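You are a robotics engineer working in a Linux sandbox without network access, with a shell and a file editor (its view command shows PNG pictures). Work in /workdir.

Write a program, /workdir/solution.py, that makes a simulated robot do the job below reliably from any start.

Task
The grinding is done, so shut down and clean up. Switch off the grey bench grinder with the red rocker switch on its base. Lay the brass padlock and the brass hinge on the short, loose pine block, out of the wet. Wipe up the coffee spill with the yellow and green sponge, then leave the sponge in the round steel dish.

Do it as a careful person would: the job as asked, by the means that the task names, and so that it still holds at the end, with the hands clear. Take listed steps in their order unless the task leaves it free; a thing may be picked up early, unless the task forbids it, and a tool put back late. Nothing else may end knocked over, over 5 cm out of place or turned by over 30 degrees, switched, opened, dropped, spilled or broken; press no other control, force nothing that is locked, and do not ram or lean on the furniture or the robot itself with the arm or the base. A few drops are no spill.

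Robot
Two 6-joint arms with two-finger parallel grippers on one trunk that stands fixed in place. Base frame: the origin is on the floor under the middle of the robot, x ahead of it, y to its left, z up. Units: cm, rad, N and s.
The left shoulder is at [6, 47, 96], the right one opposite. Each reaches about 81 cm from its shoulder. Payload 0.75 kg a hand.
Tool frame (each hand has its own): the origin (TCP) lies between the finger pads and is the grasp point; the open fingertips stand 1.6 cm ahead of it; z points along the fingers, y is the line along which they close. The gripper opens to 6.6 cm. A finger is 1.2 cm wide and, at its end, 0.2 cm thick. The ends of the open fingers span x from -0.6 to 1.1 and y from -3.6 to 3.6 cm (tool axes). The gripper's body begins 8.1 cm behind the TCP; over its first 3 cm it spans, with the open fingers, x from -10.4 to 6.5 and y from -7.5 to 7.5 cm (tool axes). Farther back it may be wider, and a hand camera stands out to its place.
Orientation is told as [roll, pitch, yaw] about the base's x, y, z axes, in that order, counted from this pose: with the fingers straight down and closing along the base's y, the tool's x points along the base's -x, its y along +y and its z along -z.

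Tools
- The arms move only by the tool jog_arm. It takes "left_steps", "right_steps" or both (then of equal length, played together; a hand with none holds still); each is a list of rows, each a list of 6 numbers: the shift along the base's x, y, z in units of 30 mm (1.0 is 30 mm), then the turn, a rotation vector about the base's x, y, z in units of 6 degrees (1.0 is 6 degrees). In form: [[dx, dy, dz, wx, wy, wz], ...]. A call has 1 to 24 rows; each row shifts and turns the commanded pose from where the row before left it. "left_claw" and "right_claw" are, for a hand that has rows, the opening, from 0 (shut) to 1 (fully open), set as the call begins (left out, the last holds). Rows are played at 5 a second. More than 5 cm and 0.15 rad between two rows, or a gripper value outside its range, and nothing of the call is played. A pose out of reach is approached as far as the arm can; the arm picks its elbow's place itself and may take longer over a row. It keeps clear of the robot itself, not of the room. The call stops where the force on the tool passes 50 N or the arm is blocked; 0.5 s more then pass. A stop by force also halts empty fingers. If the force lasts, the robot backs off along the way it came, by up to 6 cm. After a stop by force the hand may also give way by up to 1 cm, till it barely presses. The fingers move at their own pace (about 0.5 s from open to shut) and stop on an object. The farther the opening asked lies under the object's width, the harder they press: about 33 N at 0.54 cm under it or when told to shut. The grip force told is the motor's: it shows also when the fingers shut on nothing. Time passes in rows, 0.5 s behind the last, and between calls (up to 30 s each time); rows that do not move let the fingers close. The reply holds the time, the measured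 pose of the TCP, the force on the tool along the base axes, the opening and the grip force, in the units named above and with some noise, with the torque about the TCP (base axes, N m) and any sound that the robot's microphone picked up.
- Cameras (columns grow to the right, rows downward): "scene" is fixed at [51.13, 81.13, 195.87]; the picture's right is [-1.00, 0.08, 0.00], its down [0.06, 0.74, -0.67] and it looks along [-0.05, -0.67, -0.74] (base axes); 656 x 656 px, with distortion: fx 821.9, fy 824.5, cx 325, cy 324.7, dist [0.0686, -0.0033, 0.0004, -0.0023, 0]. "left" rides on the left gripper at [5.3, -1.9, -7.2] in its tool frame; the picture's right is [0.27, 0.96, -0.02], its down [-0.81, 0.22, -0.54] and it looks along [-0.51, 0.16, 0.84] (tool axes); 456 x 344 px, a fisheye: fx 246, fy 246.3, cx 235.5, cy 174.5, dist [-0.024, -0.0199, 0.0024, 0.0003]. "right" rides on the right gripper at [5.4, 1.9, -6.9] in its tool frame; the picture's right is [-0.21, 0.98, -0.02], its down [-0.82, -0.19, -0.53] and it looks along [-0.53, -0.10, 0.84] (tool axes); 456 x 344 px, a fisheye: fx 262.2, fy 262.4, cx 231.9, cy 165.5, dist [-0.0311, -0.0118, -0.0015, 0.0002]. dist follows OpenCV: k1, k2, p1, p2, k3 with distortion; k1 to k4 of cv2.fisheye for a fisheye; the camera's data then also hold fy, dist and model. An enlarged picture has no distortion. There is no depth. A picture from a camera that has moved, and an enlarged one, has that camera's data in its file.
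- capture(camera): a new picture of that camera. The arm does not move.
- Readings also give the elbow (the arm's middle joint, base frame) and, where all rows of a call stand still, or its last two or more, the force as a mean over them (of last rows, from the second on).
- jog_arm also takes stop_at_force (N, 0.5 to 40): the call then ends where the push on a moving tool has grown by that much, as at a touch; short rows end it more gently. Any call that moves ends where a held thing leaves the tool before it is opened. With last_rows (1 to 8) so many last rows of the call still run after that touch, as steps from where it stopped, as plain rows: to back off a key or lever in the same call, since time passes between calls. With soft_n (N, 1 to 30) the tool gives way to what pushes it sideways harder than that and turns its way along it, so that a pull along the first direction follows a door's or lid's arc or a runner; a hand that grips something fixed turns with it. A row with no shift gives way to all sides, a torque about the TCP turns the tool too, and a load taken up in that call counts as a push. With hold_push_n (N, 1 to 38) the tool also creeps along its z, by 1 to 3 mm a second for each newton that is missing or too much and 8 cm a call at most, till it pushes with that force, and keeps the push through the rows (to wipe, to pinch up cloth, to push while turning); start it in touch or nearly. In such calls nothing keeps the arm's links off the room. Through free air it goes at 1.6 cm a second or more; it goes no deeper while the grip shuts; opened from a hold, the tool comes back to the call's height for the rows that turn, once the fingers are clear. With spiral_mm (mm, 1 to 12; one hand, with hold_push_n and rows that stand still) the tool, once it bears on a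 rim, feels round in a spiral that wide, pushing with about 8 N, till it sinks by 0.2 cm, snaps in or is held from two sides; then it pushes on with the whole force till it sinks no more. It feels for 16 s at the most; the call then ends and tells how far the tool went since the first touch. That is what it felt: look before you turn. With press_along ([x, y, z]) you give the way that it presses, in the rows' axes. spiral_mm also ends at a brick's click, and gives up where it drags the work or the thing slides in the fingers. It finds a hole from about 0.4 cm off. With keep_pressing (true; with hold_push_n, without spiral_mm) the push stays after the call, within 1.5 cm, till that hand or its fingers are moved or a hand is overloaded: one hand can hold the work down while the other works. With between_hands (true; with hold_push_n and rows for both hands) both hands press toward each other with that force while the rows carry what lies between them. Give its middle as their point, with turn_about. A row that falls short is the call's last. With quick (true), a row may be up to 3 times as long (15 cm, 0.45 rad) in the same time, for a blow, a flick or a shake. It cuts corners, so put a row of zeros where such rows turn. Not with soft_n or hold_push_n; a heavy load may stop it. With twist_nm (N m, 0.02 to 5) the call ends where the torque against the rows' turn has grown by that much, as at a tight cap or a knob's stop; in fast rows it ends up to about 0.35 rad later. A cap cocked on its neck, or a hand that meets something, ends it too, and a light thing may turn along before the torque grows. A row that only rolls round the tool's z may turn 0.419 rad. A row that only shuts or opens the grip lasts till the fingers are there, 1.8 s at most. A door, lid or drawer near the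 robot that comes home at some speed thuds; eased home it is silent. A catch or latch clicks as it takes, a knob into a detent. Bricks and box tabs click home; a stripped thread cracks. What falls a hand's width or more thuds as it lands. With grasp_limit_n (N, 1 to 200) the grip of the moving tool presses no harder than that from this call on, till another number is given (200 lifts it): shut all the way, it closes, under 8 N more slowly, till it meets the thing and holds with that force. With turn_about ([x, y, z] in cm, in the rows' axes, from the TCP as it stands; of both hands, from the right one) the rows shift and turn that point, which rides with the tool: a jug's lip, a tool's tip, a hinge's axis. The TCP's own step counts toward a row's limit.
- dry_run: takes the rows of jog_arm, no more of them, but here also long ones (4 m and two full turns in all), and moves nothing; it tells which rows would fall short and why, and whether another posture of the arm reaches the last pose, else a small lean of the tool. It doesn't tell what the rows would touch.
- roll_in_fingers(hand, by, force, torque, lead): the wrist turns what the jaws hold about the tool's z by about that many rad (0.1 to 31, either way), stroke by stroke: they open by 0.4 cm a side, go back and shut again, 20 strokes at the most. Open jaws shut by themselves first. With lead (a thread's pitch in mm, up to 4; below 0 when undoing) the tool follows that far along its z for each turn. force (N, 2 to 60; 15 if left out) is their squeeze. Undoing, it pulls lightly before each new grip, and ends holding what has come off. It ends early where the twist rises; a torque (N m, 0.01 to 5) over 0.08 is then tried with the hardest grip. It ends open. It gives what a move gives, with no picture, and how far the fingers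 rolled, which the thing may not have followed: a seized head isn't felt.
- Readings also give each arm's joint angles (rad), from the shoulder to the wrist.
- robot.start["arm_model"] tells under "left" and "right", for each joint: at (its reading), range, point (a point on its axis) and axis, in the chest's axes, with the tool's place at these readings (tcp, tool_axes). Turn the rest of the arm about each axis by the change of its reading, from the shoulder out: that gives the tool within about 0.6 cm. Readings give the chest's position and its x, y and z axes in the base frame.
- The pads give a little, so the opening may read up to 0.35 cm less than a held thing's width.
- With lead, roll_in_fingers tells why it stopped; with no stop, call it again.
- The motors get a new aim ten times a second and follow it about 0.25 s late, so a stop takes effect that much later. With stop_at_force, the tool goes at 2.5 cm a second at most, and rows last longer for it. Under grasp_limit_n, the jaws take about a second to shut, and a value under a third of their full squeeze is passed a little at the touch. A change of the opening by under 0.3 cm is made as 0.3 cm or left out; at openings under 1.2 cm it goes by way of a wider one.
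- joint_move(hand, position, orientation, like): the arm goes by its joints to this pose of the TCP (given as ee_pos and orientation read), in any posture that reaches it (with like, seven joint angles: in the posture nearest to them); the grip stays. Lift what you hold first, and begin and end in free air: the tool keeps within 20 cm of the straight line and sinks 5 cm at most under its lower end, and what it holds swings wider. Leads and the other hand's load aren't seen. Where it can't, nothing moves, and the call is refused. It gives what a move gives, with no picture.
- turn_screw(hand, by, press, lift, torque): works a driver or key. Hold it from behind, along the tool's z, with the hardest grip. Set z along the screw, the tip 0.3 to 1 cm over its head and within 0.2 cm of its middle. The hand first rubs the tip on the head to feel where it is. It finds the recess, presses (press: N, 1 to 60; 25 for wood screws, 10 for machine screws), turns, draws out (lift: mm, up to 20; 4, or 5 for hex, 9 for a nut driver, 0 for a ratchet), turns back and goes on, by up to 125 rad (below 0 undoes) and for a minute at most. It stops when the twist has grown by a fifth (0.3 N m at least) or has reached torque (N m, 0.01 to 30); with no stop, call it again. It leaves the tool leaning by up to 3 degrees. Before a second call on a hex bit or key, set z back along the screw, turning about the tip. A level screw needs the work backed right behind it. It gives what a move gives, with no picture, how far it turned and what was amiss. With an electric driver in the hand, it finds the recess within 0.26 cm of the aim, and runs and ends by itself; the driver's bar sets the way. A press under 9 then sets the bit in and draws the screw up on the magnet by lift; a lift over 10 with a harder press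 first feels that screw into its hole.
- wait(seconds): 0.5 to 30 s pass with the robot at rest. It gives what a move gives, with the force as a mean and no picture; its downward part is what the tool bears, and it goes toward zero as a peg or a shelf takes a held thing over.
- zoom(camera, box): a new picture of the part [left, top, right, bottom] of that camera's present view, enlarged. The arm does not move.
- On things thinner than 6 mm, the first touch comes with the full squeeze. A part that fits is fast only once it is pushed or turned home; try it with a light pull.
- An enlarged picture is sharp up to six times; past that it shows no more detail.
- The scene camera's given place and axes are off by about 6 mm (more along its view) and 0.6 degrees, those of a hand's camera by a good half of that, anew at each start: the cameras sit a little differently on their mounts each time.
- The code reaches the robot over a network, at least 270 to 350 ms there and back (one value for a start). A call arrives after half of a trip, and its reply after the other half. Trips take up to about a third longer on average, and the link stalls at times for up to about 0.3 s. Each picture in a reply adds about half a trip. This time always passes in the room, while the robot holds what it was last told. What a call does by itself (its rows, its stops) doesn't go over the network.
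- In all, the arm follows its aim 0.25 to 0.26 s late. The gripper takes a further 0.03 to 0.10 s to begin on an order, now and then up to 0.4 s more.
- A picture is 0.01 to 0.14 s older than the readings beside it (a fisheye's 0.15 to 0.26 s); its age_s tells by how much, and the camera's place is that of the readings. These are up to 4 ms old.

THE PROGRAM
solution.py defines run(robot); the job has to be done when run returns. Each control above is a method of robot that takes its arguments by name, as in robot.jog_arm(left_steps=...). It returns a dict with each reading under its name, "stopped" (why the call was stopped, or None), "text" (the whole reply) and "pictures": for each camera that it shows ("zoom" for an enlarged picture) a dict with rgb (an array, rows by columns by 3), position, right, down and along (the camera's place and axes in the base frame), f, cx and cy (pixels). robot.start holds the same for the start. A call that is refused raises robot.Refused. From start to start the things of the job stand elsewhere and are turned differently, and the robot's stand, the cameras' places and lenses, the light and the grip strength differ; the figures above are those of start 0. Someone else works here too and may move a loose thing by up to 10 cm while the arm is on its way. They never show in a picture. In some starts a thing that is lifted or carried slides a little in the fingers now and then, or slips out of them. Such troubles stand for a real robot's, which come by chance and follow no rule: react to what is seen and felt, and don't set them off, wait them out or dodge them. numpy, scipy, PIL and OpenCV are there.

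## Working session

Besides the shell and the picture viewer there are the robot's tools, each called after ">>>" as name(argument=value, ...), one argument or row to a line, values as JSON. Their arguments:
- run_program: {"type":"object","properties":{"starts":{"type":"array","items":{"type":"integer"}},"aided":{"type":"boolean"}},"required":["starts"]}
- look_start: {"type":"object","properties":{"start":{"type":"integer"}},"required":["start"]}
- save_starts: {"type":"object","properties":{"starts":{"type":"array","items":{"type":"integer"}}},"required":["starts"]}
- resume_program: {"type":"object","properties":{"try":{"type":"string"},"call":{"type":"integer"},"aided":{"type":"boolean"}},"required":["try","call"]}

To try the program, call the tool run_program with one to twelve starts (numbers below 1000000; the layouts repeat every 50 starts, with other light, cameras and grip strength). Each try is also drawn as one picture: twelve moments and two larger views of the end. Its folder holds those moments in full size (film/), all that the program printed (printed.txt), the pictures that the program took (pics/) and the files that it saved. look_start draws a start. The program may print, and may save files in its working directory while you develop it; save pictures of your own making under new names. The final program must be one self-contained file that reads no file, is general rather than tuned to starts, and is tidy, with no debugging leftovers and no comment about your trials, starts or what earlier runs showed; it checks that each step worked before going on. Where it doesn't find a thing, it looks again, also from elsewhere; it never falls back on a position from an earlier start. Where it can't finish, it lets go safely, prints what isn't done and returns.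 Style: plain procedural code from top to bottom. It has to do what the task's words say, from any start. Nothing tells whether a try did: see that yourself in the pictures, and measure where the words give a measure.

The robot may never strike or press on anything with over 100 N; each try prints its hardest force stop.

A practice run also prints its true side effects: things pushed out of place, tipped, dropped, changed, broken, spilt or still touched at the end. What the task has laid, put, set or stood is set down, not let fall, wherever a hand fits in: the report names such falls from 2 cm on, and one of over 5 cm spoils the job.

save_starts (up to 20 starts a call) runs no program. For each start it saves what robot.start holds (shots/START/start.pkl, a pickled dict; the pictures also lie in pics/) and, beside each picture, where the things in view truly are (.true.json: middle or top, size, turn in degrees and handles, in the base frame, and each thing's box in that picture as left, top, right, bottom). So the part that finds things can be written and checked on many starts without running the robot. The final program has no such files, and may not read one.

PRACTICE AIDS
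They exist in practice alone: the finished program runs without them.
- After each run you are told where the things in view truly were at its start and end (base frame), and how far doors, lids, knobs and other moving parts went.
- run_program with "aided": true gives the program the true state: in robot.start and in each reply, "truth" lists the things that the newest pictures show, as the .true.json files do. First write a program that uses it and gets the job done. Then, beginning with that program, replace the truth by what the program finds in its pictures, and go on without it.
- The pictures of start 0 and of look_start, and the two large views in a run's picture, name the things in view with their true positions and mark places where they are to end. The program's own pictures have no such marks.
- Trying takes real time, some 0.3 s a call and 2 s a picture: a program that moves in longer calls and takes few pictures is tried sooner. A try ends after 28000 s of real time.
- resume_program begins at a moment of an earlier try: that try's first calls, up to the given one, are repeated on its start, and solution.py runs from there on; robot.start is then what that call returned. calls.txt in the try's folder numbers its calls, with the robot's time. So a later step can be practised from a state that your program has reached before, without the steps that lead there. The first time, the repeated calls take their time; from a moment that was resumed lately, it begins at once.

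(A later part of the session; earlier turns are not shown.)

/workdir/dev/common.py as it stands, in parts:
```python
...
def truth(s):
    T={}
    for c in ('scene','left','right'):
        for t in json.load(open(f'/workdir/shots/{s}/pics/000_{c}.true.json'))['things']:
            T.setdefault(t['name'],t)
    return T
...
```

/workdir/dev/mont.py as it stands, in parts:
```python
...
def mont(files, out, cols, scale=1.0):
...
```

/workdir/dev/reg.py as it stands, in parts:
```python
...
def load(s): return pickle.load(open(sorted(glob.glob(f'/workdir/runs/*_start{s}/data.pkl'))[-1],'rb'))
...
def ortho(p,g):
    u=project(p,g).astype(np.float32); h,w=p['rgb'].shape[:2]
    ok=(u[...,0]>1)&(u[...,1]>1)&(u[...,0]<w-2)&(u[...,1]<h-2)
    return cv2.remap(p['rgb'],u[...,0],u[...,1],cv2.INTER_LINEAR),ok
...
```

View /workdir/dev/m1.png

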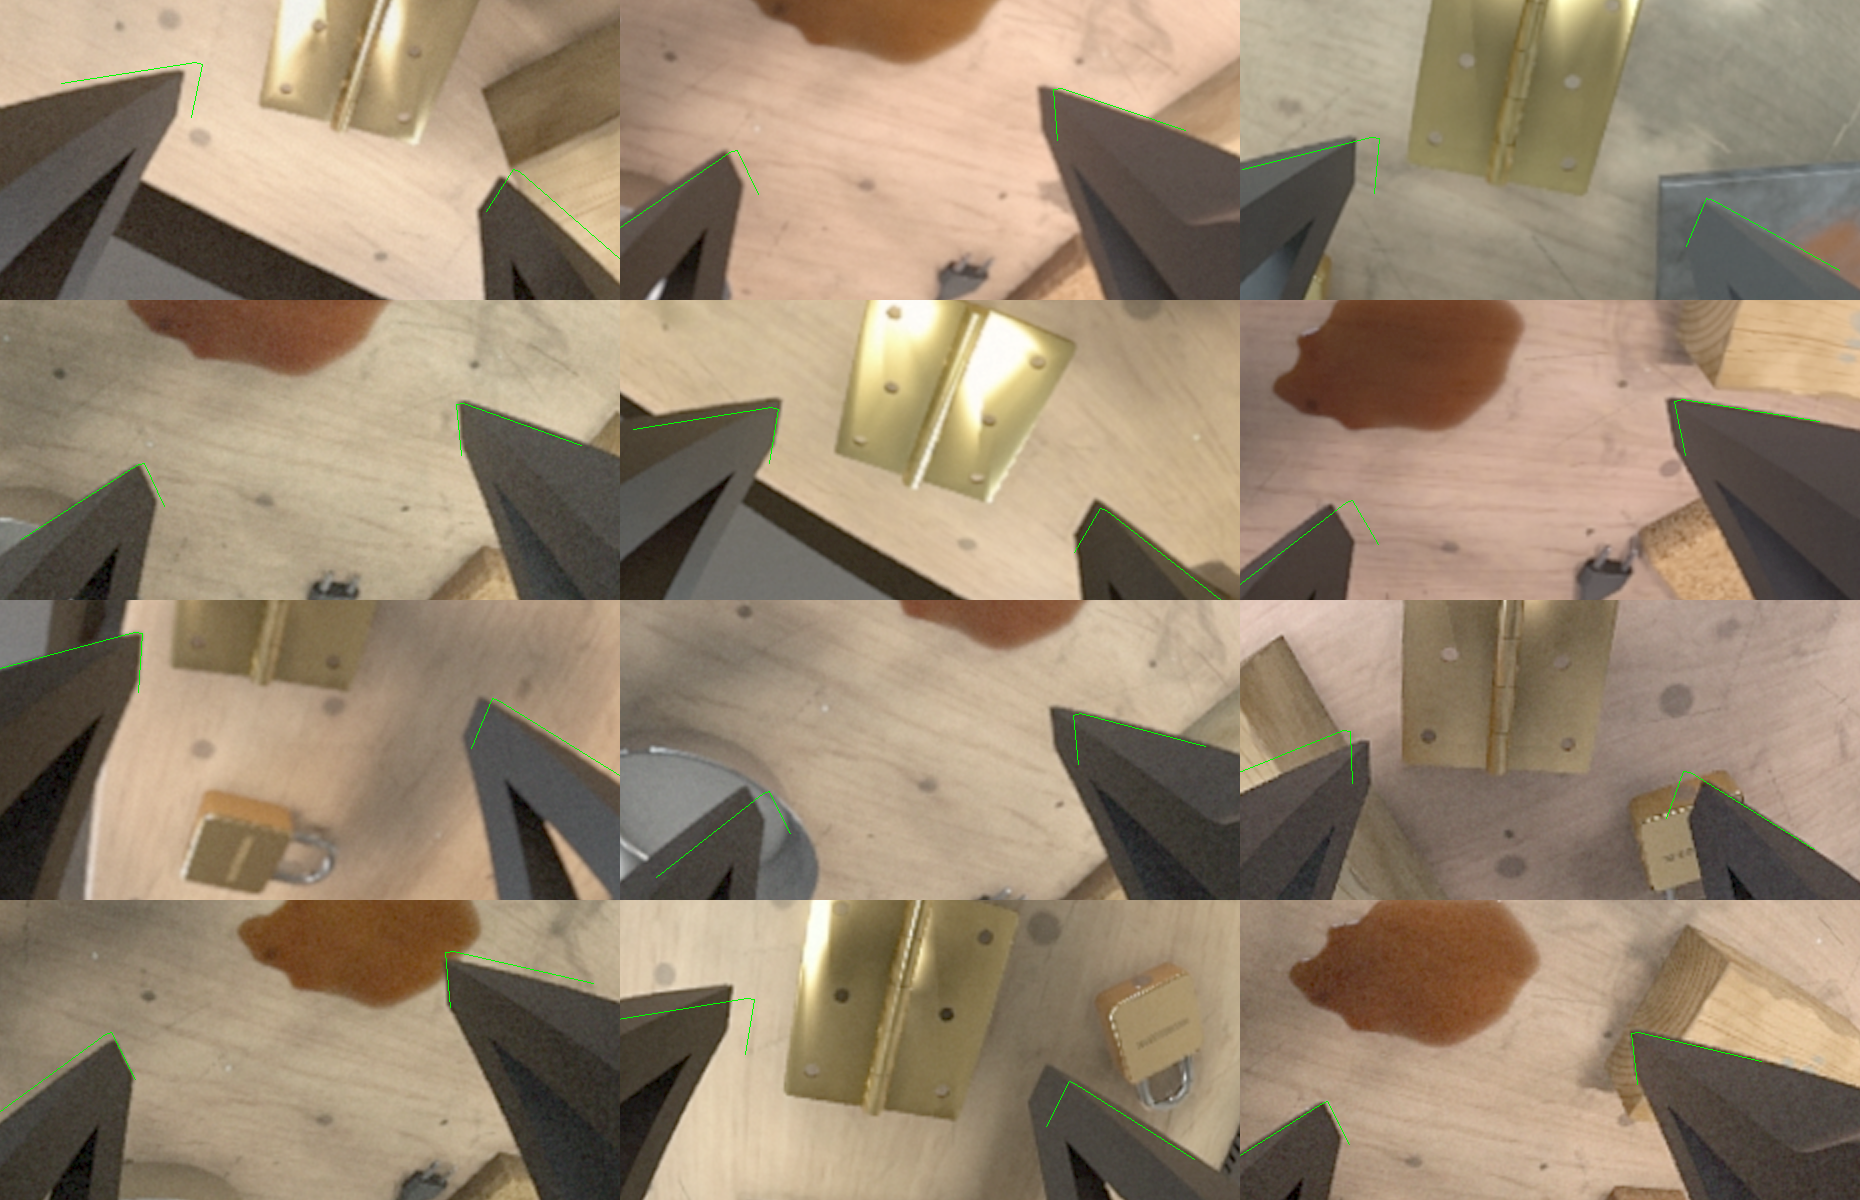

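```bash
cd /workdir && ls -la . dev runs && cat dev/lib0.py
```

```text
.:
total 36
drwxr-xr-x  7 agent agent 4096 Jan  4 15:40 .
drwxr-xr-x 22 root  root  4096 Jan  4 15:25 ..
drwxr-xr-x  2 agent agent 4096 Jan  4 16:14 dev
drwxr-xr-x  2 agent agent 4096 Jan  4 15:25 pics
drwxr-xr-x 21 agent agent 4096 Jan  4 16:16 runs
drwxr-xr-x 42 agent agent 4096 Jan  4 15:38 shots
-rw-r--r--  1 agent agent 7606 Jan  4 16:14 solution.py
drwxr-xr-x  3 agent agent 4096 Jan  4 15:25 start0

dev:
total 5304
drwxr-xr-x 2 agent agent    4096 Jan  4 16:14 .
drwxr-xr-x 7 agent agent    4096 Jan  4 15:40 ..
-rw-r--r-- 1 agent agent    2895 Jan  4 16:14 c1.py
-rw-r--r-- 1 agent agent     316 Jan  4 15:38 common.py
-rw-r--r-- 1 agent agent     702 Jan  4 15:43 e1.py
-rw-r--r-- 1 agent agent    1100 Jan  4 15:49 e2.py
-rw-r--r-- 1 agent agent     910 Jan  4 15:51 e3.py
-rw-r--r-- 1 agent agent    1342 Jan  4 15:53 e4.py
-rw-r--r-- 1 agent agent    1426 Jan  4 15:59 e5.py
-rw-r--r-- 1 agent agent     979 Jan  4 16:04 e6.py
-rw-r--r-- 1 agent agent     738 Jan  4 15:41 geo.py
-rw-r--r-- 1 agent agent    4711 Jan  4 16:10 lib0.py
-rw-r--r-- 1 agent agent 2563854 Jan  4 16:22 m1.png
-rw-r--r-- 1 agent agent 2796984 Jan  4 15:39 m2.png
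-rw-r--r-- 1 agent agent     616 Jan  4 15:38 mont.py
-rw-r--r-- 1 agent agent    2755 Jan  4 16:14 reg.py
-rw-r--r-- 1 agent agent     622 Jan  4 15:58 zm.py

runs:
total 84
drwxr-xr-x 21 agent agent 4096 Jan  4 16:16 .
drwxr-xr-x  7 agent agent 4096 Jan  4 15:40 ..
drwxr-xr-x  4 agent agent 4096 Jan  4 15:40 003_start3
drwxr-xr-x  4 agent agent 4096 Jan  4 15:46 004_start0
drwxr-xr-x  4 agent agent 4096 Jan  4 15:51 005_start3
drwxr-xr-x  4 agent agent 4096 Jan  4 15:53 006_start32
drwxr-xr-x  4 agent agent 4096 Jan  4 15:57 007_start3
drwxr-xr-x  4 agent agent 4096 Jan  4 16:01 008_start29
drwxr-xr-x  4 agent agent 4096 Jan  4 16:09 009_start0
drwxr-xr-x  4 agent agent 4096 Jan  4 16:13 010_start28
drwxr-xr-x  4 agent agent 4096 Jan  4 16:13 010_start6
drwxr-xr-x  4 agent agent 4096 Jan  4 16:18 011_start1
drwxr-xr-x  4 agent agent 4096 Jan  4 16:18 011_start10
drwxr-xr-x  4 agent agent 4096 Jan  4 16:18 011_start14
drwxr-xr-x  4 agent agent 4096 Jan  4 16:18 011_start15
drwxr-xr-x  4 agent agent 4096 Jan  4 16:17 011_start2
drwxr-xr-x  4 agent agent 4096 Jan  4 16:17 011_start24
drwxr-xr-x  4 agent agent 4096 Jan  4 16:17 011_start26
drwxr-xr-x  4 agent agent 4096 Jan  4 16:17 011_start39
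drwxr-xr-x  4 agent agent 4096 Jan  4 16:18 011_start7
drwxr-xr-x  4 agent agent 4096 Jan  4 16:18 011_start9
import numpy as np, cv2, pickle
from scipy.spatial.transform import Rotation as Rot
np.set_printoptions(precision=2,suppress=True,linewidth=170)
DOWN=np.diag([-1.,1,-1])
SH={'left':np.array([6,47,96.]),'right':np.array([6,-47,96.])}
class G: r=None; robot=None
def axes(p): return np.array([p['right'],p['down'],p['along']],float)
def project(p,P):
    c=(np.asarray(P,float)-p['position'])@axes(p).T
    x,y,z=c[...,0],c[...,1],c[...,2]
    k=p.get('dist')
    if p.get('model')=='fisheye':
        r=np.maximum(np.hypot(x,y),1e-9); t=np.arctan2(r,z)
        d=t*(1+k[0]*t**2+k[1]*t**4+k[2]*t**6+k[3]*t**8)/r
        a,b=x*d,y*d
    else:
        z=np.maximum(z,1e-3); a,b=x/z,y/z
        if k is not None:
            r2=a*a+b*b; g=1+k[0]*r2+k[1]*r2**2+k[4]*r2**3
            a,b=a*g+2*k[2]*a*b+k[3]*(r2+2*a*a),b*g+k[2]*(r2+2*b*b)+2*k[3]*a*b
    return np.stack([p['cx']+p['f']*a,p['cy']+p.get('fy',p['f'])*b],-1)
def pose(h):
    return np.array(G.r[h+'_ee_pos']),Rot.from_euler('xyz',G.r[h+'_orientation']).as_matrix()@DOWN
def ori(yaw,lean=0,roll=0):
    return Rot.from_euler('ZYZ',[yaw,-lean,roll],degrees=True).as_matrix()@DOWN
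def bearing(h,p): return np.degrees(np.arctan2(p[1]-SH[h][1],p[0]-SH[h][0]))
def jog(h,d,w=(0,0,0),claw=None,step=3.0,still=0,**kw):
    d=np.array(d,float); w=np.array(w,float)
    n=max(1,int(np.ceil(max(np.linalg.norm(d)/step,np.linalg.norm(w)/0.12))))
    rows=[list(map(float,np.r_[d/n/3,np.degrees(w)/n/6]))]*n+[[0]*6]*still
    for i in range(0,len(rows),24):
        a={h+'_steps':rows[i:i+24]}
        if claw is not None: a[h+'_claw']=claw
        G.r=G.robot.jog_arm(**a,**kw)
        if G.r['stopped']: print('  STOP',G.r['stopped']); break
    return G.r
def move(h,p,R=None,it=1,**kw):
    for i in range(it):
        q,Q=pose(h)
        jog(h,np.array(p)-q,Rot.from_matrix(R@Q.T).as_rotvec() if R is not None else (0,0,0),**kw)
STD=('time_s','left_','right_','chest','right joints','left joints')
def show(h,tag=''):
    r=G.r; extra=[l for l in r['text'].split('\n') if not l.startswith(STD)]
    print(tag,r['time_s'],r[h+'_ee_pos'],np.degrees(r[h+'_orientation']).round(1),'F',r[h+'_contact_force'],'gap',r[h+'_finger_gap'],r[h+'_finger_force'],extra or '')
def szoom(P,rad=15):
    sc=G.scene; u=project(sc,P); r=rad*sc['f']/np.linalg.norm(np.array(P)-sc['position']); u=np.clip(u,r,656-r)
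    return G.robot.zoom(camera='scene',box=[int(u[0]-r),int(u[1]-r),int(u[0]+r),int(u[1]+r)])['pictures']['zoom']
def tr(r=None): return {t['name']:t for t in (r or G.r)['truth']}
def init(robot):
    G.robot=robot; G.r=robot.start
    c=robot.capture(camera='scene'); G.scene=c['pictures']['scene']
    if 'left_ee_pos' not in G.r: G.r=robot.wait(seconds=0.5)
    return tr(c) if 'truth' in c else None
def hz(h,box=(100,40,356,296)): return G.robot.zoom(camera=h,box=list(box))
def unit(b): return np.array([np.cos(np.radians(b)),np.sin(np.radians(b)),0])
def wrap(a): return (a+180)%360-180
def touch(h,n=14,step=0.3):
    lag=0; f0=G.r[h+'_contact_force'][2]
    for i in range(n):
        z=pose(h)[0][2]; jog(h,[0,0,-step]); dz=z-pose(h)[0][2]
        print('    touch dz %.2f z %.2f'%(dz,pose(h)[0][2]),G.r[h+'_contact_force'])
        if dz<0.4*step and G.r[h+'_contact_force'][2]>f0+3: return
def tool_axes(yaw,lean=0,side=0): return Rot.from_euler('ZXY',[yaw,side,-lean],degrees=True).as_matrix()@DOWN
def polar(h,p,R):
    yaw,side,lean=Rot.from_matrix(R@DOWN).as_euler('ZXY',degrees=True); b=bearing(h,p)
    return np.array([np.hypot(*(p-SH[h])[:2]),b,p[2],wrap(yaw-b),-lean,side])
def unpolar(h,v): return np.r_[(SH[h]+v[0]*unit(v[1]))[:2],v[2]],tool_axes(v[1]+v[3],v[4],v[5])
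def path_rows(h,p,R,step=3.5):
    a,b=polar(h,*pose(h)),polar(h,np.array(p,float),R)
    for n in range(1,200):
        P=[unpolar(h,a+(b-a)*k/n) for k in range(n+1)]
        rows=np.array([np.r_[q[0]-o[0],Rot.from_matrix(q[1]@o[1].T).as_rotvec()] for o,q in zip(P,P[1:])])
        if np.linalg.norm(rows[:,:3],axis=1).max()<=step and np.linalg.norm(rows[:,3:],axis=1).max()<=0.13: break
    return (rows/np.repeat([3,np.radians(6)],3)).tolist()
def go(h,p,R,claw=None,step=3.5,it=1,still=1,**kw):
    for k in range(it):
        rows=path_rows(h,p,R,step)+[[0]*6]*still
        for i in range(0,len(rows),24):
            a={h+'_steps':rows[i:i+24]}
            if claw is not None: a[h+'_claw']=claw
            G.r=G.robot.jog_arm(**a,**kw)
            ex=[l[:150] for l in G.r['text'].split('\n') if not l.startswith(STD)]
            if ex: print('   !',ex)
            if G.r['stopped']: break
def wrist(h,p,R): return np.linalg.norm(p-R[:,2]*19.97-SH[h])
def park(h):
    s=1 if h=='left' else -1
    p=np.array([9,s*21,110.]); go(h,p,tool_axes(bearing(h,p)),claw=1)
```

```bash
cd /workdir && cat dev/reg.py && cat dev/common.py && cat dev/mont.py && cat dev/zm.py && cat dev/c1.py
```

```text
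from lib0 import *
import glob,sys
from scipy.optimize import least_squares
def load(s): return pickle.load(open(sorted(glob.glob(f'/workdir/runs/*_start{s}/data.pkl'))[-1],'rb'))
def grid(c,half,z,res):
    a=(np.arange(int(2*half*res))+.5)/res-half
    X,Y=np.meshgrid(c[0]+a,c[1]+a); return np.dstack([X,Y,np.full_like(X,z)])
def ortho(p,g):
    u=project(p,g).astype(np.float32); h,w=p['rgb'].shape[:2]
    ok=(u[...,0]>1)&(u[...,1]>1)&(u[...,0]<w-2)&(u[...,1]<h-2)
    return cv2.remap(p['rgb'],u[...,0],u[...,1],cv2.INTER_LINEAR),ok
def tex(im,ok):
    f=im.astype(np.float32)+4; ok=ok&(f[...,0]>1.2*f[...,2])&(f[...,0]>60); ok=cv2.erode(ok.astype(np.uint8),np.ones((5,5)))>0
    l=np.log(f.sum(2)); m=ok.astype(np.float32)
    b=lambda s:cv2.GaussianBlur(l*m,(0,0),s)/(cv2.GaussianBlur(m,(0,0),s)+1e-6)
    return np.clip((b(0.9)-b(5))*m,-.08,.08),ok
def moved(p,v,about):
    q=dict(p); R=Rot.from_rotvec(v[:3]).as_matrix()
    for k in('right','down','along'): q[k]=R@p[k]
    q['position']=about+R@(p['position']-about)+v[3:]; return q
def register(pic,refs,tip,zb,res=8,dbg=None):
    v=np.zeros(6); g=grid(tip,22,zb,res)
    A=np.zeros(g.shape[:2],np.float32); okA=np.zeros(g.shape[:2],bool)
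    for r in refs:
        a,o=tex(*ortho(r,g)); A[o]=a[o]; okA|=o
    for S in(28,8):
        q=moved(pic,v,tip); B,okB=tex(*ortho(q,g)); P=[];U=[];W=16
        Ap=np.pad(A,S)
        for i in range(W,len(A)-W,12):
            for j in range(W,len(A)-W,12):
                if okB[i-W:i+W,j-W:j+W].mean()<.8 or not okA[i,j]: continue
                m=cv2.matchTemplate(Ap[i-W:i+W+2*S,j-W:j+W+2*S],B[i-W:i+W,j-W:j+W],cv2.TM_CCOEFF_NORMED); _,s,_,l=cv2.minMaxLoc(m)
                if s>.5: P.append(g[i,j]+[(l[0]-S)/res,(l[1]-S)/res,0]); U.append(project(q,g[i,j]))
        if len(P)<8: return None
        P=np.array(P);U=np.array(U)
        f=lambda v:np.r_[(project(moved(pic,v,tip),P)-U).ravel(),v[:3]*15,v[3:]*.7]
        for sc in(8,2): v=least_squares(f,v,loss='cauchy',f_scale=sc).x
        e=np.linalg.norm(f(v)[:-6].reshape(-1,2),axis=1)
    if dbg is not None: dbg.append(np.clip(128+1500*np.dstack([A,B,B]),0,255).astype(np.uint8))
    return v,(e<3).sum(),len(e)
if __name__=='__main__':
  for s in map(int,sys.argv[1:]):
    D,T=load(s); zb=T['pine block']['foot_top_z'][0]
    refs=[d['pic'] for d in D if d['tag'] in('scene','tileR','tileL')]
    for d in D:
        if d['tag'][:2]!='h ': continue
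        h=min(('left','right'),key=lambda h:np.linalg.norm(d['r'][h+'_ee_pos']-d['pic']['position']))
        G.r=d['r']; p,R=pose(h); o=register(d['pic'],refs,p+1.6*R[:,2],zb)
        print(s,h,'%-22s'%d['tag'],np.array(d['r'][h+'_joint angles'])[[0,1,3,4,5,6]],(np.degrees(o[0][:3]).round(1),o[0][3:],int(o[1]),o[2]) if o else None)
import json,pickle,glob,numpy as np
def truth(s):
    T={}
    for c in ('scene','left','right'):
        for t in json.load(open(f'/workdir/shots/{s}/pics/000_{c}.true.json'))['things']:
            T.setdefault(t['name'],t)
    return T
def start(s): return pickle.load(open(f'/workdir/shots/{s}/start.pkl','rb'))
import sys, cv2, numpy as np
def mont(files, out, cols, scale=1.0):
    ims=[cv2.imread(f) if isinstance(f,str) else f for f in files]
    h=max(i.shape[0] for i in ims); w=max(i.shape[1] for i in ims)
    rows=(len(ims)+cols-1)//cols
    M=np.zeros((rows*h,cols*w,3),np.uint8)
    for k,i in enumerate(ims):
        r,c=divmod(k,cols); M[r*h:r*h+i.shape[0],c*w:c*w+i.shape[1]]=i
    if scale!=1: M=cv2.resize(M,None,fx=scale,fy=scale,interpolation=cv2.INTER_AREA if scale<1 else cv2.INTER_CUBIC)
    cv2.imwrite(out,M)
if __name__=="__main__":
    mont(sys.argv[4:],sys.argv[1],int(sys.argv[2]),float(sys.argv[3]))
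import sys,glob,cv2,numpy as np; sys.path.insert(0,'/workdir/dev')
from mont import mont
d=sorted(glob.glob('/workdir/runs/%s*'%sys.argv[1]))[-1]
size=int(sys.argv[2]) if len(sys.argv)>2 else 400; cols=int(sys.argv[3]) if len(sys.argv)>3 else 4
f=sorted(glob.glob(d+'/'+(sys.argv[4] if len(sys.argv)>4 else 'pics/*zoom.png')))
if len(sys.argv)>5: f=eval('f['+sys.argv[5]+']')
def one(i):
    m=cv2.imread(i); k=size/max(m.shape[:2]); m=cv2.resize(m,None,fx=k,fy=k,interpolation=cv2.INTER_AREA); cv2.putText(m,i.split('/')[-1][:-4],(3,14),0,0.5,(0,255,255),1); return m
mont([one(i) for i in f],'/workdir/dev/m1.png',cols)
def run(robot):
    T=init(robot); zb=T['pine block']['foot_top_z'][0]; D=[]; ALL=dict(T)
    def keep(tag,r,cam):
        ALL.update({k:v for k,v in tr(r).items() if k not in ALL})
        D.append(dict(tag=tag,pic=r['pictures'][cam],truth=tr(r),r={k:v for k,v in G.r.items() if k not in('pictures','truth','text')}))
    def sz(tag,P,rad):
        sc=G.scene; u=project(sc,P); r=min(327,rad*sc['f']/np.linalg.norm(np.array(P)-sc['position'])); u=np.clip(u,r,656-r)
        keep(tag,robot.zoom(camera='scene',box=[int(u[0]-r),int(u[1]-r),int(u[0]+r),int(u[1]+r)]),'zoom')
    for h in('left','right'):
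        p,R=pose(h); go(h,[p[0],p[1],max(p[2],108)],R); park(h)
    r=robot.capture(camera='scene'); keep('scene',r,'scene'); T.update(tr(r))
    C=lambda n:np.array(T[n]['centre'])
    sw=C('bench grinder switch'); w='right' if sw[1]<0 else 'left'
    rng=np.random.default_rng(int(sw[0]*100))
    sz('tileR',[45,sw[1]+8,zb],24); sz('tileL',[40,sw[1]+45,zb],24)
    for n,rad in(('pine block',13),('hinge',9),('padlock',9),('steel parts dish',12),('bench grinder switch',9)): sz('z '+n,C(n),rad)
    def hover(h,n,c,ax,heights,minlean=0):
        b=bearing(h,c)
        if abs(wrap(ax-b+30))>90: ax+=180
        for i,z in enumerate(heights):
            p=np.r_[c[:2]+rng.normal(0,0.12*z+0.2,2),zb+z+1.6]
            for L in range(minlean,50,5):
                if wrist(h,p,tool_axes(ax,L))<58: break
            else: ax=b; L=40
            R=tool_axes(ax,L); p[:2]-=(R[:,2]*z/-R[2,2])[:2]*0.7
            if i==0: go(h,[p[0],p[1],max(p[2],zb+11)],R,claw=1)
            go(h,p,R,it=2); keep('h %s %d'%(n,i),robot.capture(camera=h),h)
        go(h,[p[0],p[1],zb+12],R)
    def sidelook(h,n,c):
        b=bearing(h,c); p=np.r_[(SH[h]+unit(b)*min(np.hypot(*(c-SH[h])[:2])-4,56))[:2],zb+14]
        go(h,p,tool_axes(b,10),claw=1,it=2); keep('h %s 0'%n,robot.capture(camera=h),h)
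    far=np.hypot(*(C('pine block')-SH['left'])[:2]); ml=int(np.clip((far-54)*3,0,25))
    b=bearing('left',C('pine block'))
    hover('left','pine block',C('pine block'),b+((T['pine block']['yaw']-b+45)%90-45),(13,8),ml)
    t=T['hinge']; hover('left','hinge',C('hinge')-unit(t['yaw'])*(t['size'][0]/2-0.35),t['yaw']+90,(7,3.5),ml)
    hover('left','padlock',C('padlock'),T['padlock']['yaw']+90,(7,3.5),ml)
    if w=='right': park('left')
    sidelook(w,'spill',np.array([43,sw[1]+14,zb]))
    c=np.array(T['sponge']['corners']); a=max(c[0,:2]-c[1,:2],c[1,:2]-c[2,:2],key=np.linalg.norm)
    hover(w,'sponge',C('sponge'),np.degrees(np.arctan2(a[1],a[0])),(9,5),15)
    sidelook(w,'steel parts dish',C('steel parts dish'))
    b=bearing(w,sw); Dd=np.hypot(*(sw-SH[w])[:2])
    for i,(back,z,L) in enumerate(((16,11,35),(max(5,Dd-73),7,45))):
        go(w,np.r_[(sw-unit(b)*back)[:2],zb+z],tool_axes(b,L),it=2,step=2); keep('h switch %d'%i,robot.capture(camera=w),w)
    pickle.dump((D,ALL),open('data.pkl','wb'))
```

View /workdir/start0/pics/000_scene.png

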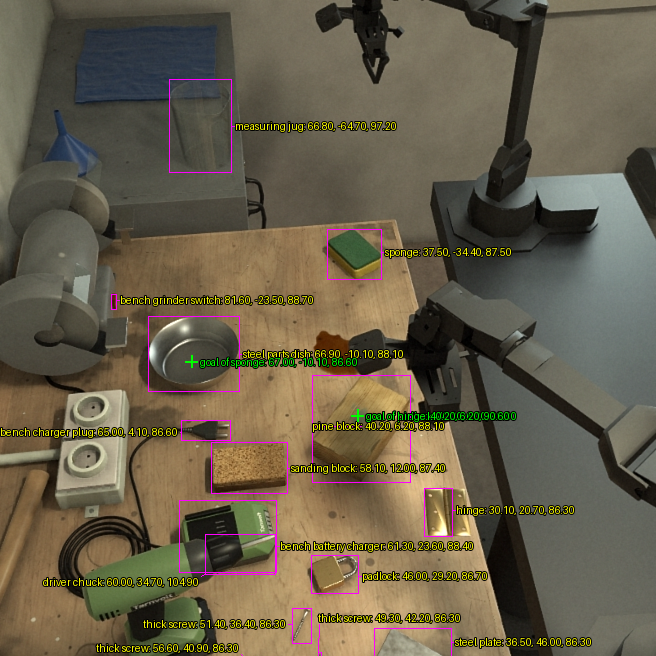

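```bash
cd /workdir/dev && cat > v1.py <<'E'
from reg import *
from mont import mont
from common import truth
ims=[]
for s in (1,2,7,9,10,14):
    D,T=load(s)
    for d in D:
        if d['tag'] in('scene',): ims.append(d['pic']['rgb'][...,::-1])
mont(ims,'m1.png',3,1.0)
for n in ('sponge','pine block','steel parts dish','padlock','hinge','bench grinder switch'):
    S=np.array([truth(s)[n]['size'] for s in range(40) if n in truth(s)]); print(n,len(S),S.min(0),S.max(0))
print(truth(0)['sponge'],truth(0)['bench grinder switch'],truth(0)['padlock'], truth(0).keys())
E
python3 v1.py
```

```text
Traceback (most recent call last):
  File "/workdir/dev/v1.py", line 11, in <module>
    S=np.array([truth(s)[n]['size'] for s in range(40) if n in truth(s)]); print(n,len(S),S.min(0),S.max(0))
                ~~~~~~~~~~~^^^^^^^^
KeyError: 'size'
```

View /workdir/dev/m1.png

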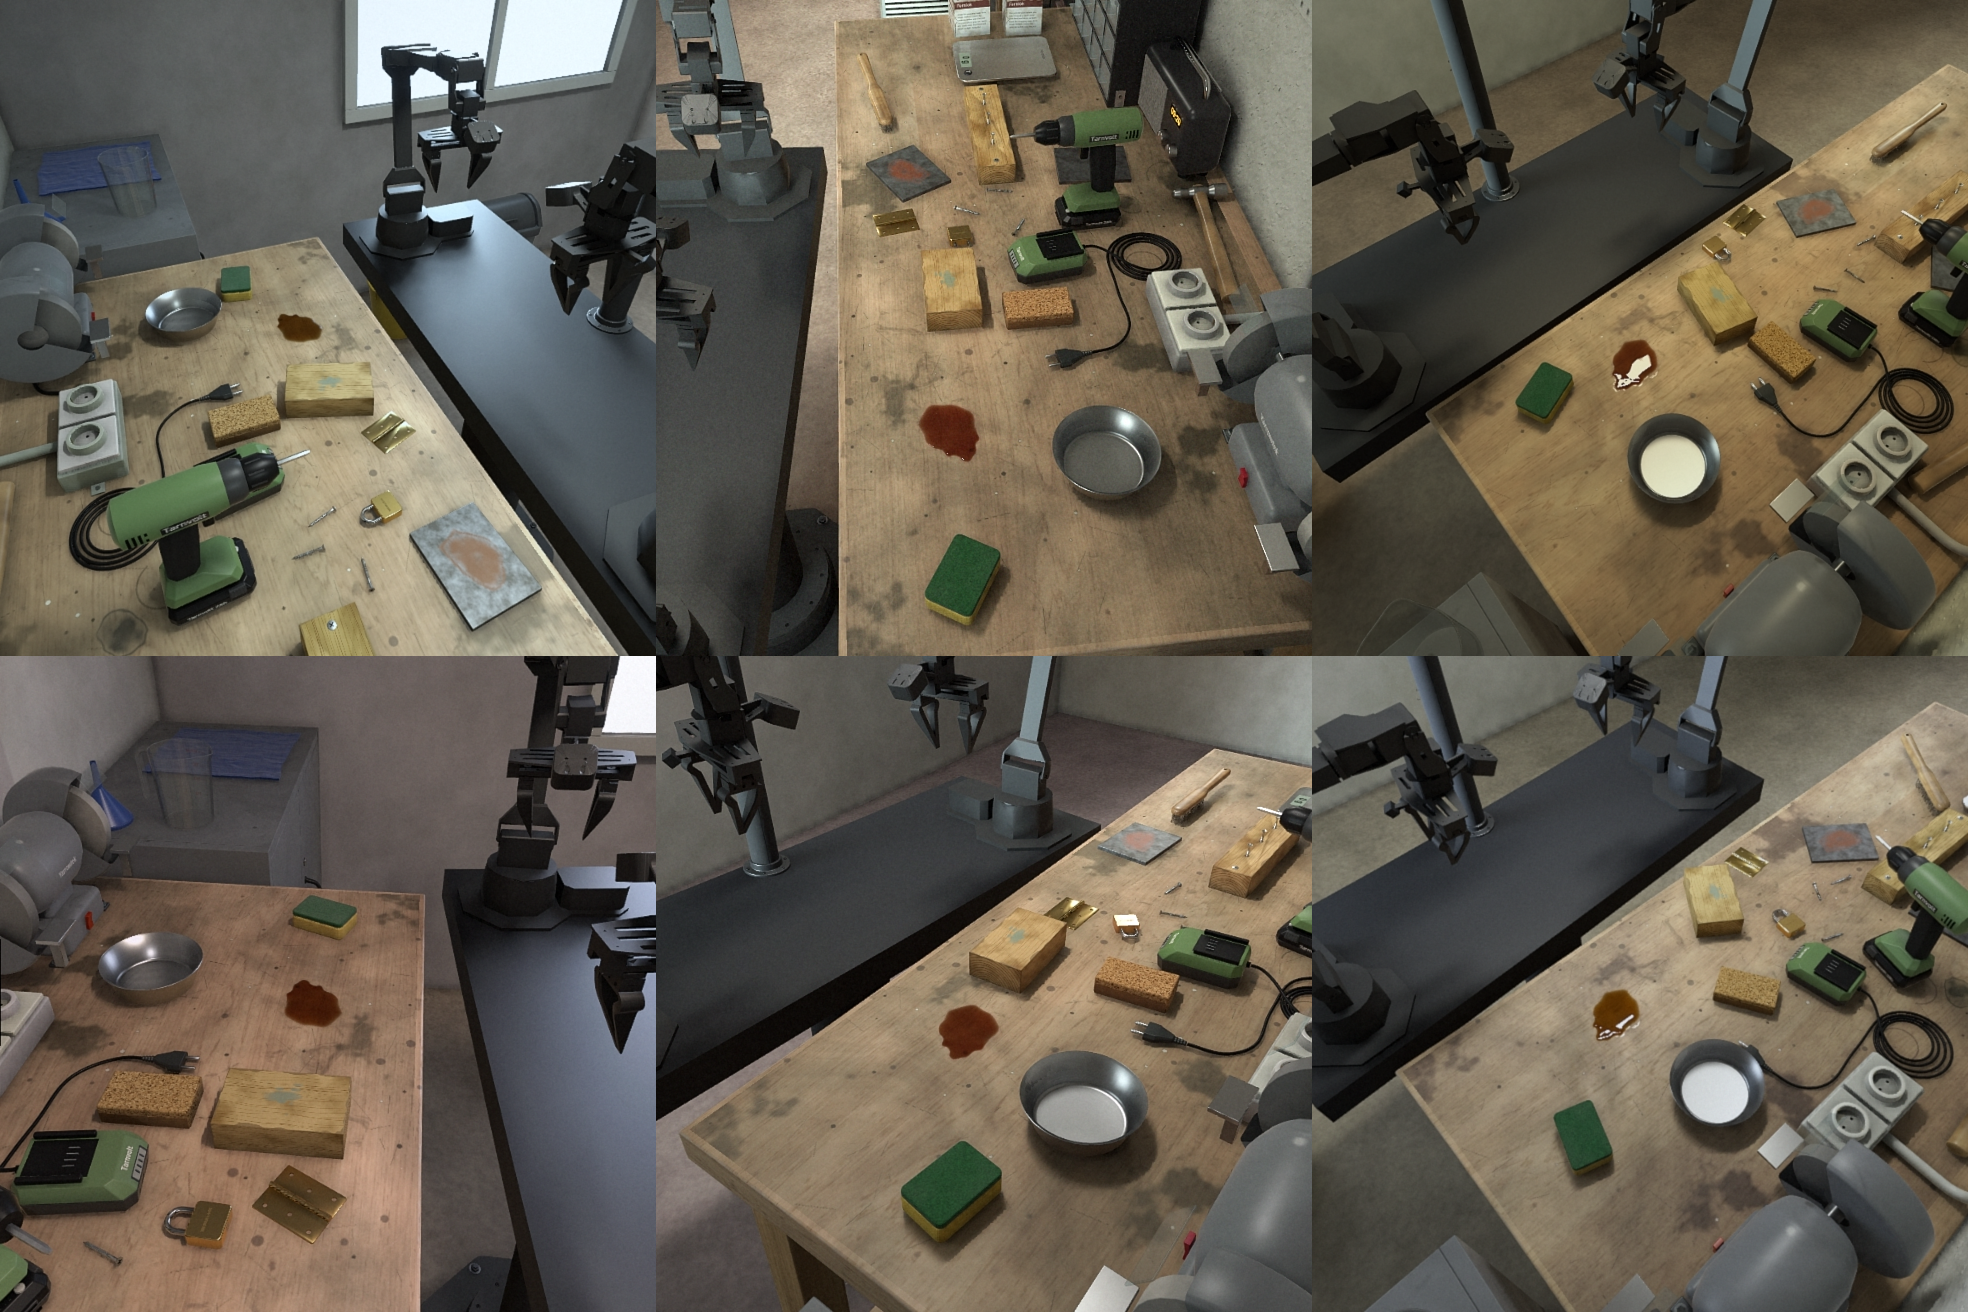

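```bash
mkdir -p /workdir/src && cd /workdir/dev && cat > v2.py <<'E'
from reg import *
from mont import mont
ims=[]
for s in (1,2,7,9,10,14,15,24):
    D,T=load(s)
    refs=[d['pic'] for d in D if d['tag'] in('scene','tileR','tileL')]
    res=4
    Y,X=np.meshgrid(np.arange(60,-60,-1/res),np.arange(95,15,-1/res)); g=np.dstack([X,Y,np.full_like(X,86)])
    im=np.zeros(g.shape,np.uint8)
    for r in refs:
        r=dict(r,rgb=cv2.GaussianBlur(r['rgb'],(0,0),.8)); o,ok=ortho(r,g); im[ok]=o[ok]
    f=np.log(im.astype(np.float32)+6); m=(X>28)&(X<70)&(abs(Y)<35)&(im.sum(2)>0)
    f0=np.median(f[m],0); f-=f0; print(s,np.exp(f0)-6)
    a=f[...,0]-f[...,1]; b=f[...,1]-f[...,2]
    ims.append(im[...,::-1]); 
    ims.append(np.clip(128+np.dstack([a,a,a])*300,0,255).astype(np.uint8))
    ims.append(np.clip(128+np.dstack([b,b,b])*200,0,255).astype(np.uint8))
mont(ims[:18],'m1.png',3,1.0)
E
python3 v2.py
```

```text
1 [146. 135. 108.]
2 [137. 115.  86.]
7 [131. 107.  70.]
9 [131. 102.  80.]
10 [150. 129. 101.]
14 [142. 127. 104.]
15 [155. 122.  90.]
24 [142. 127.  99.]
```

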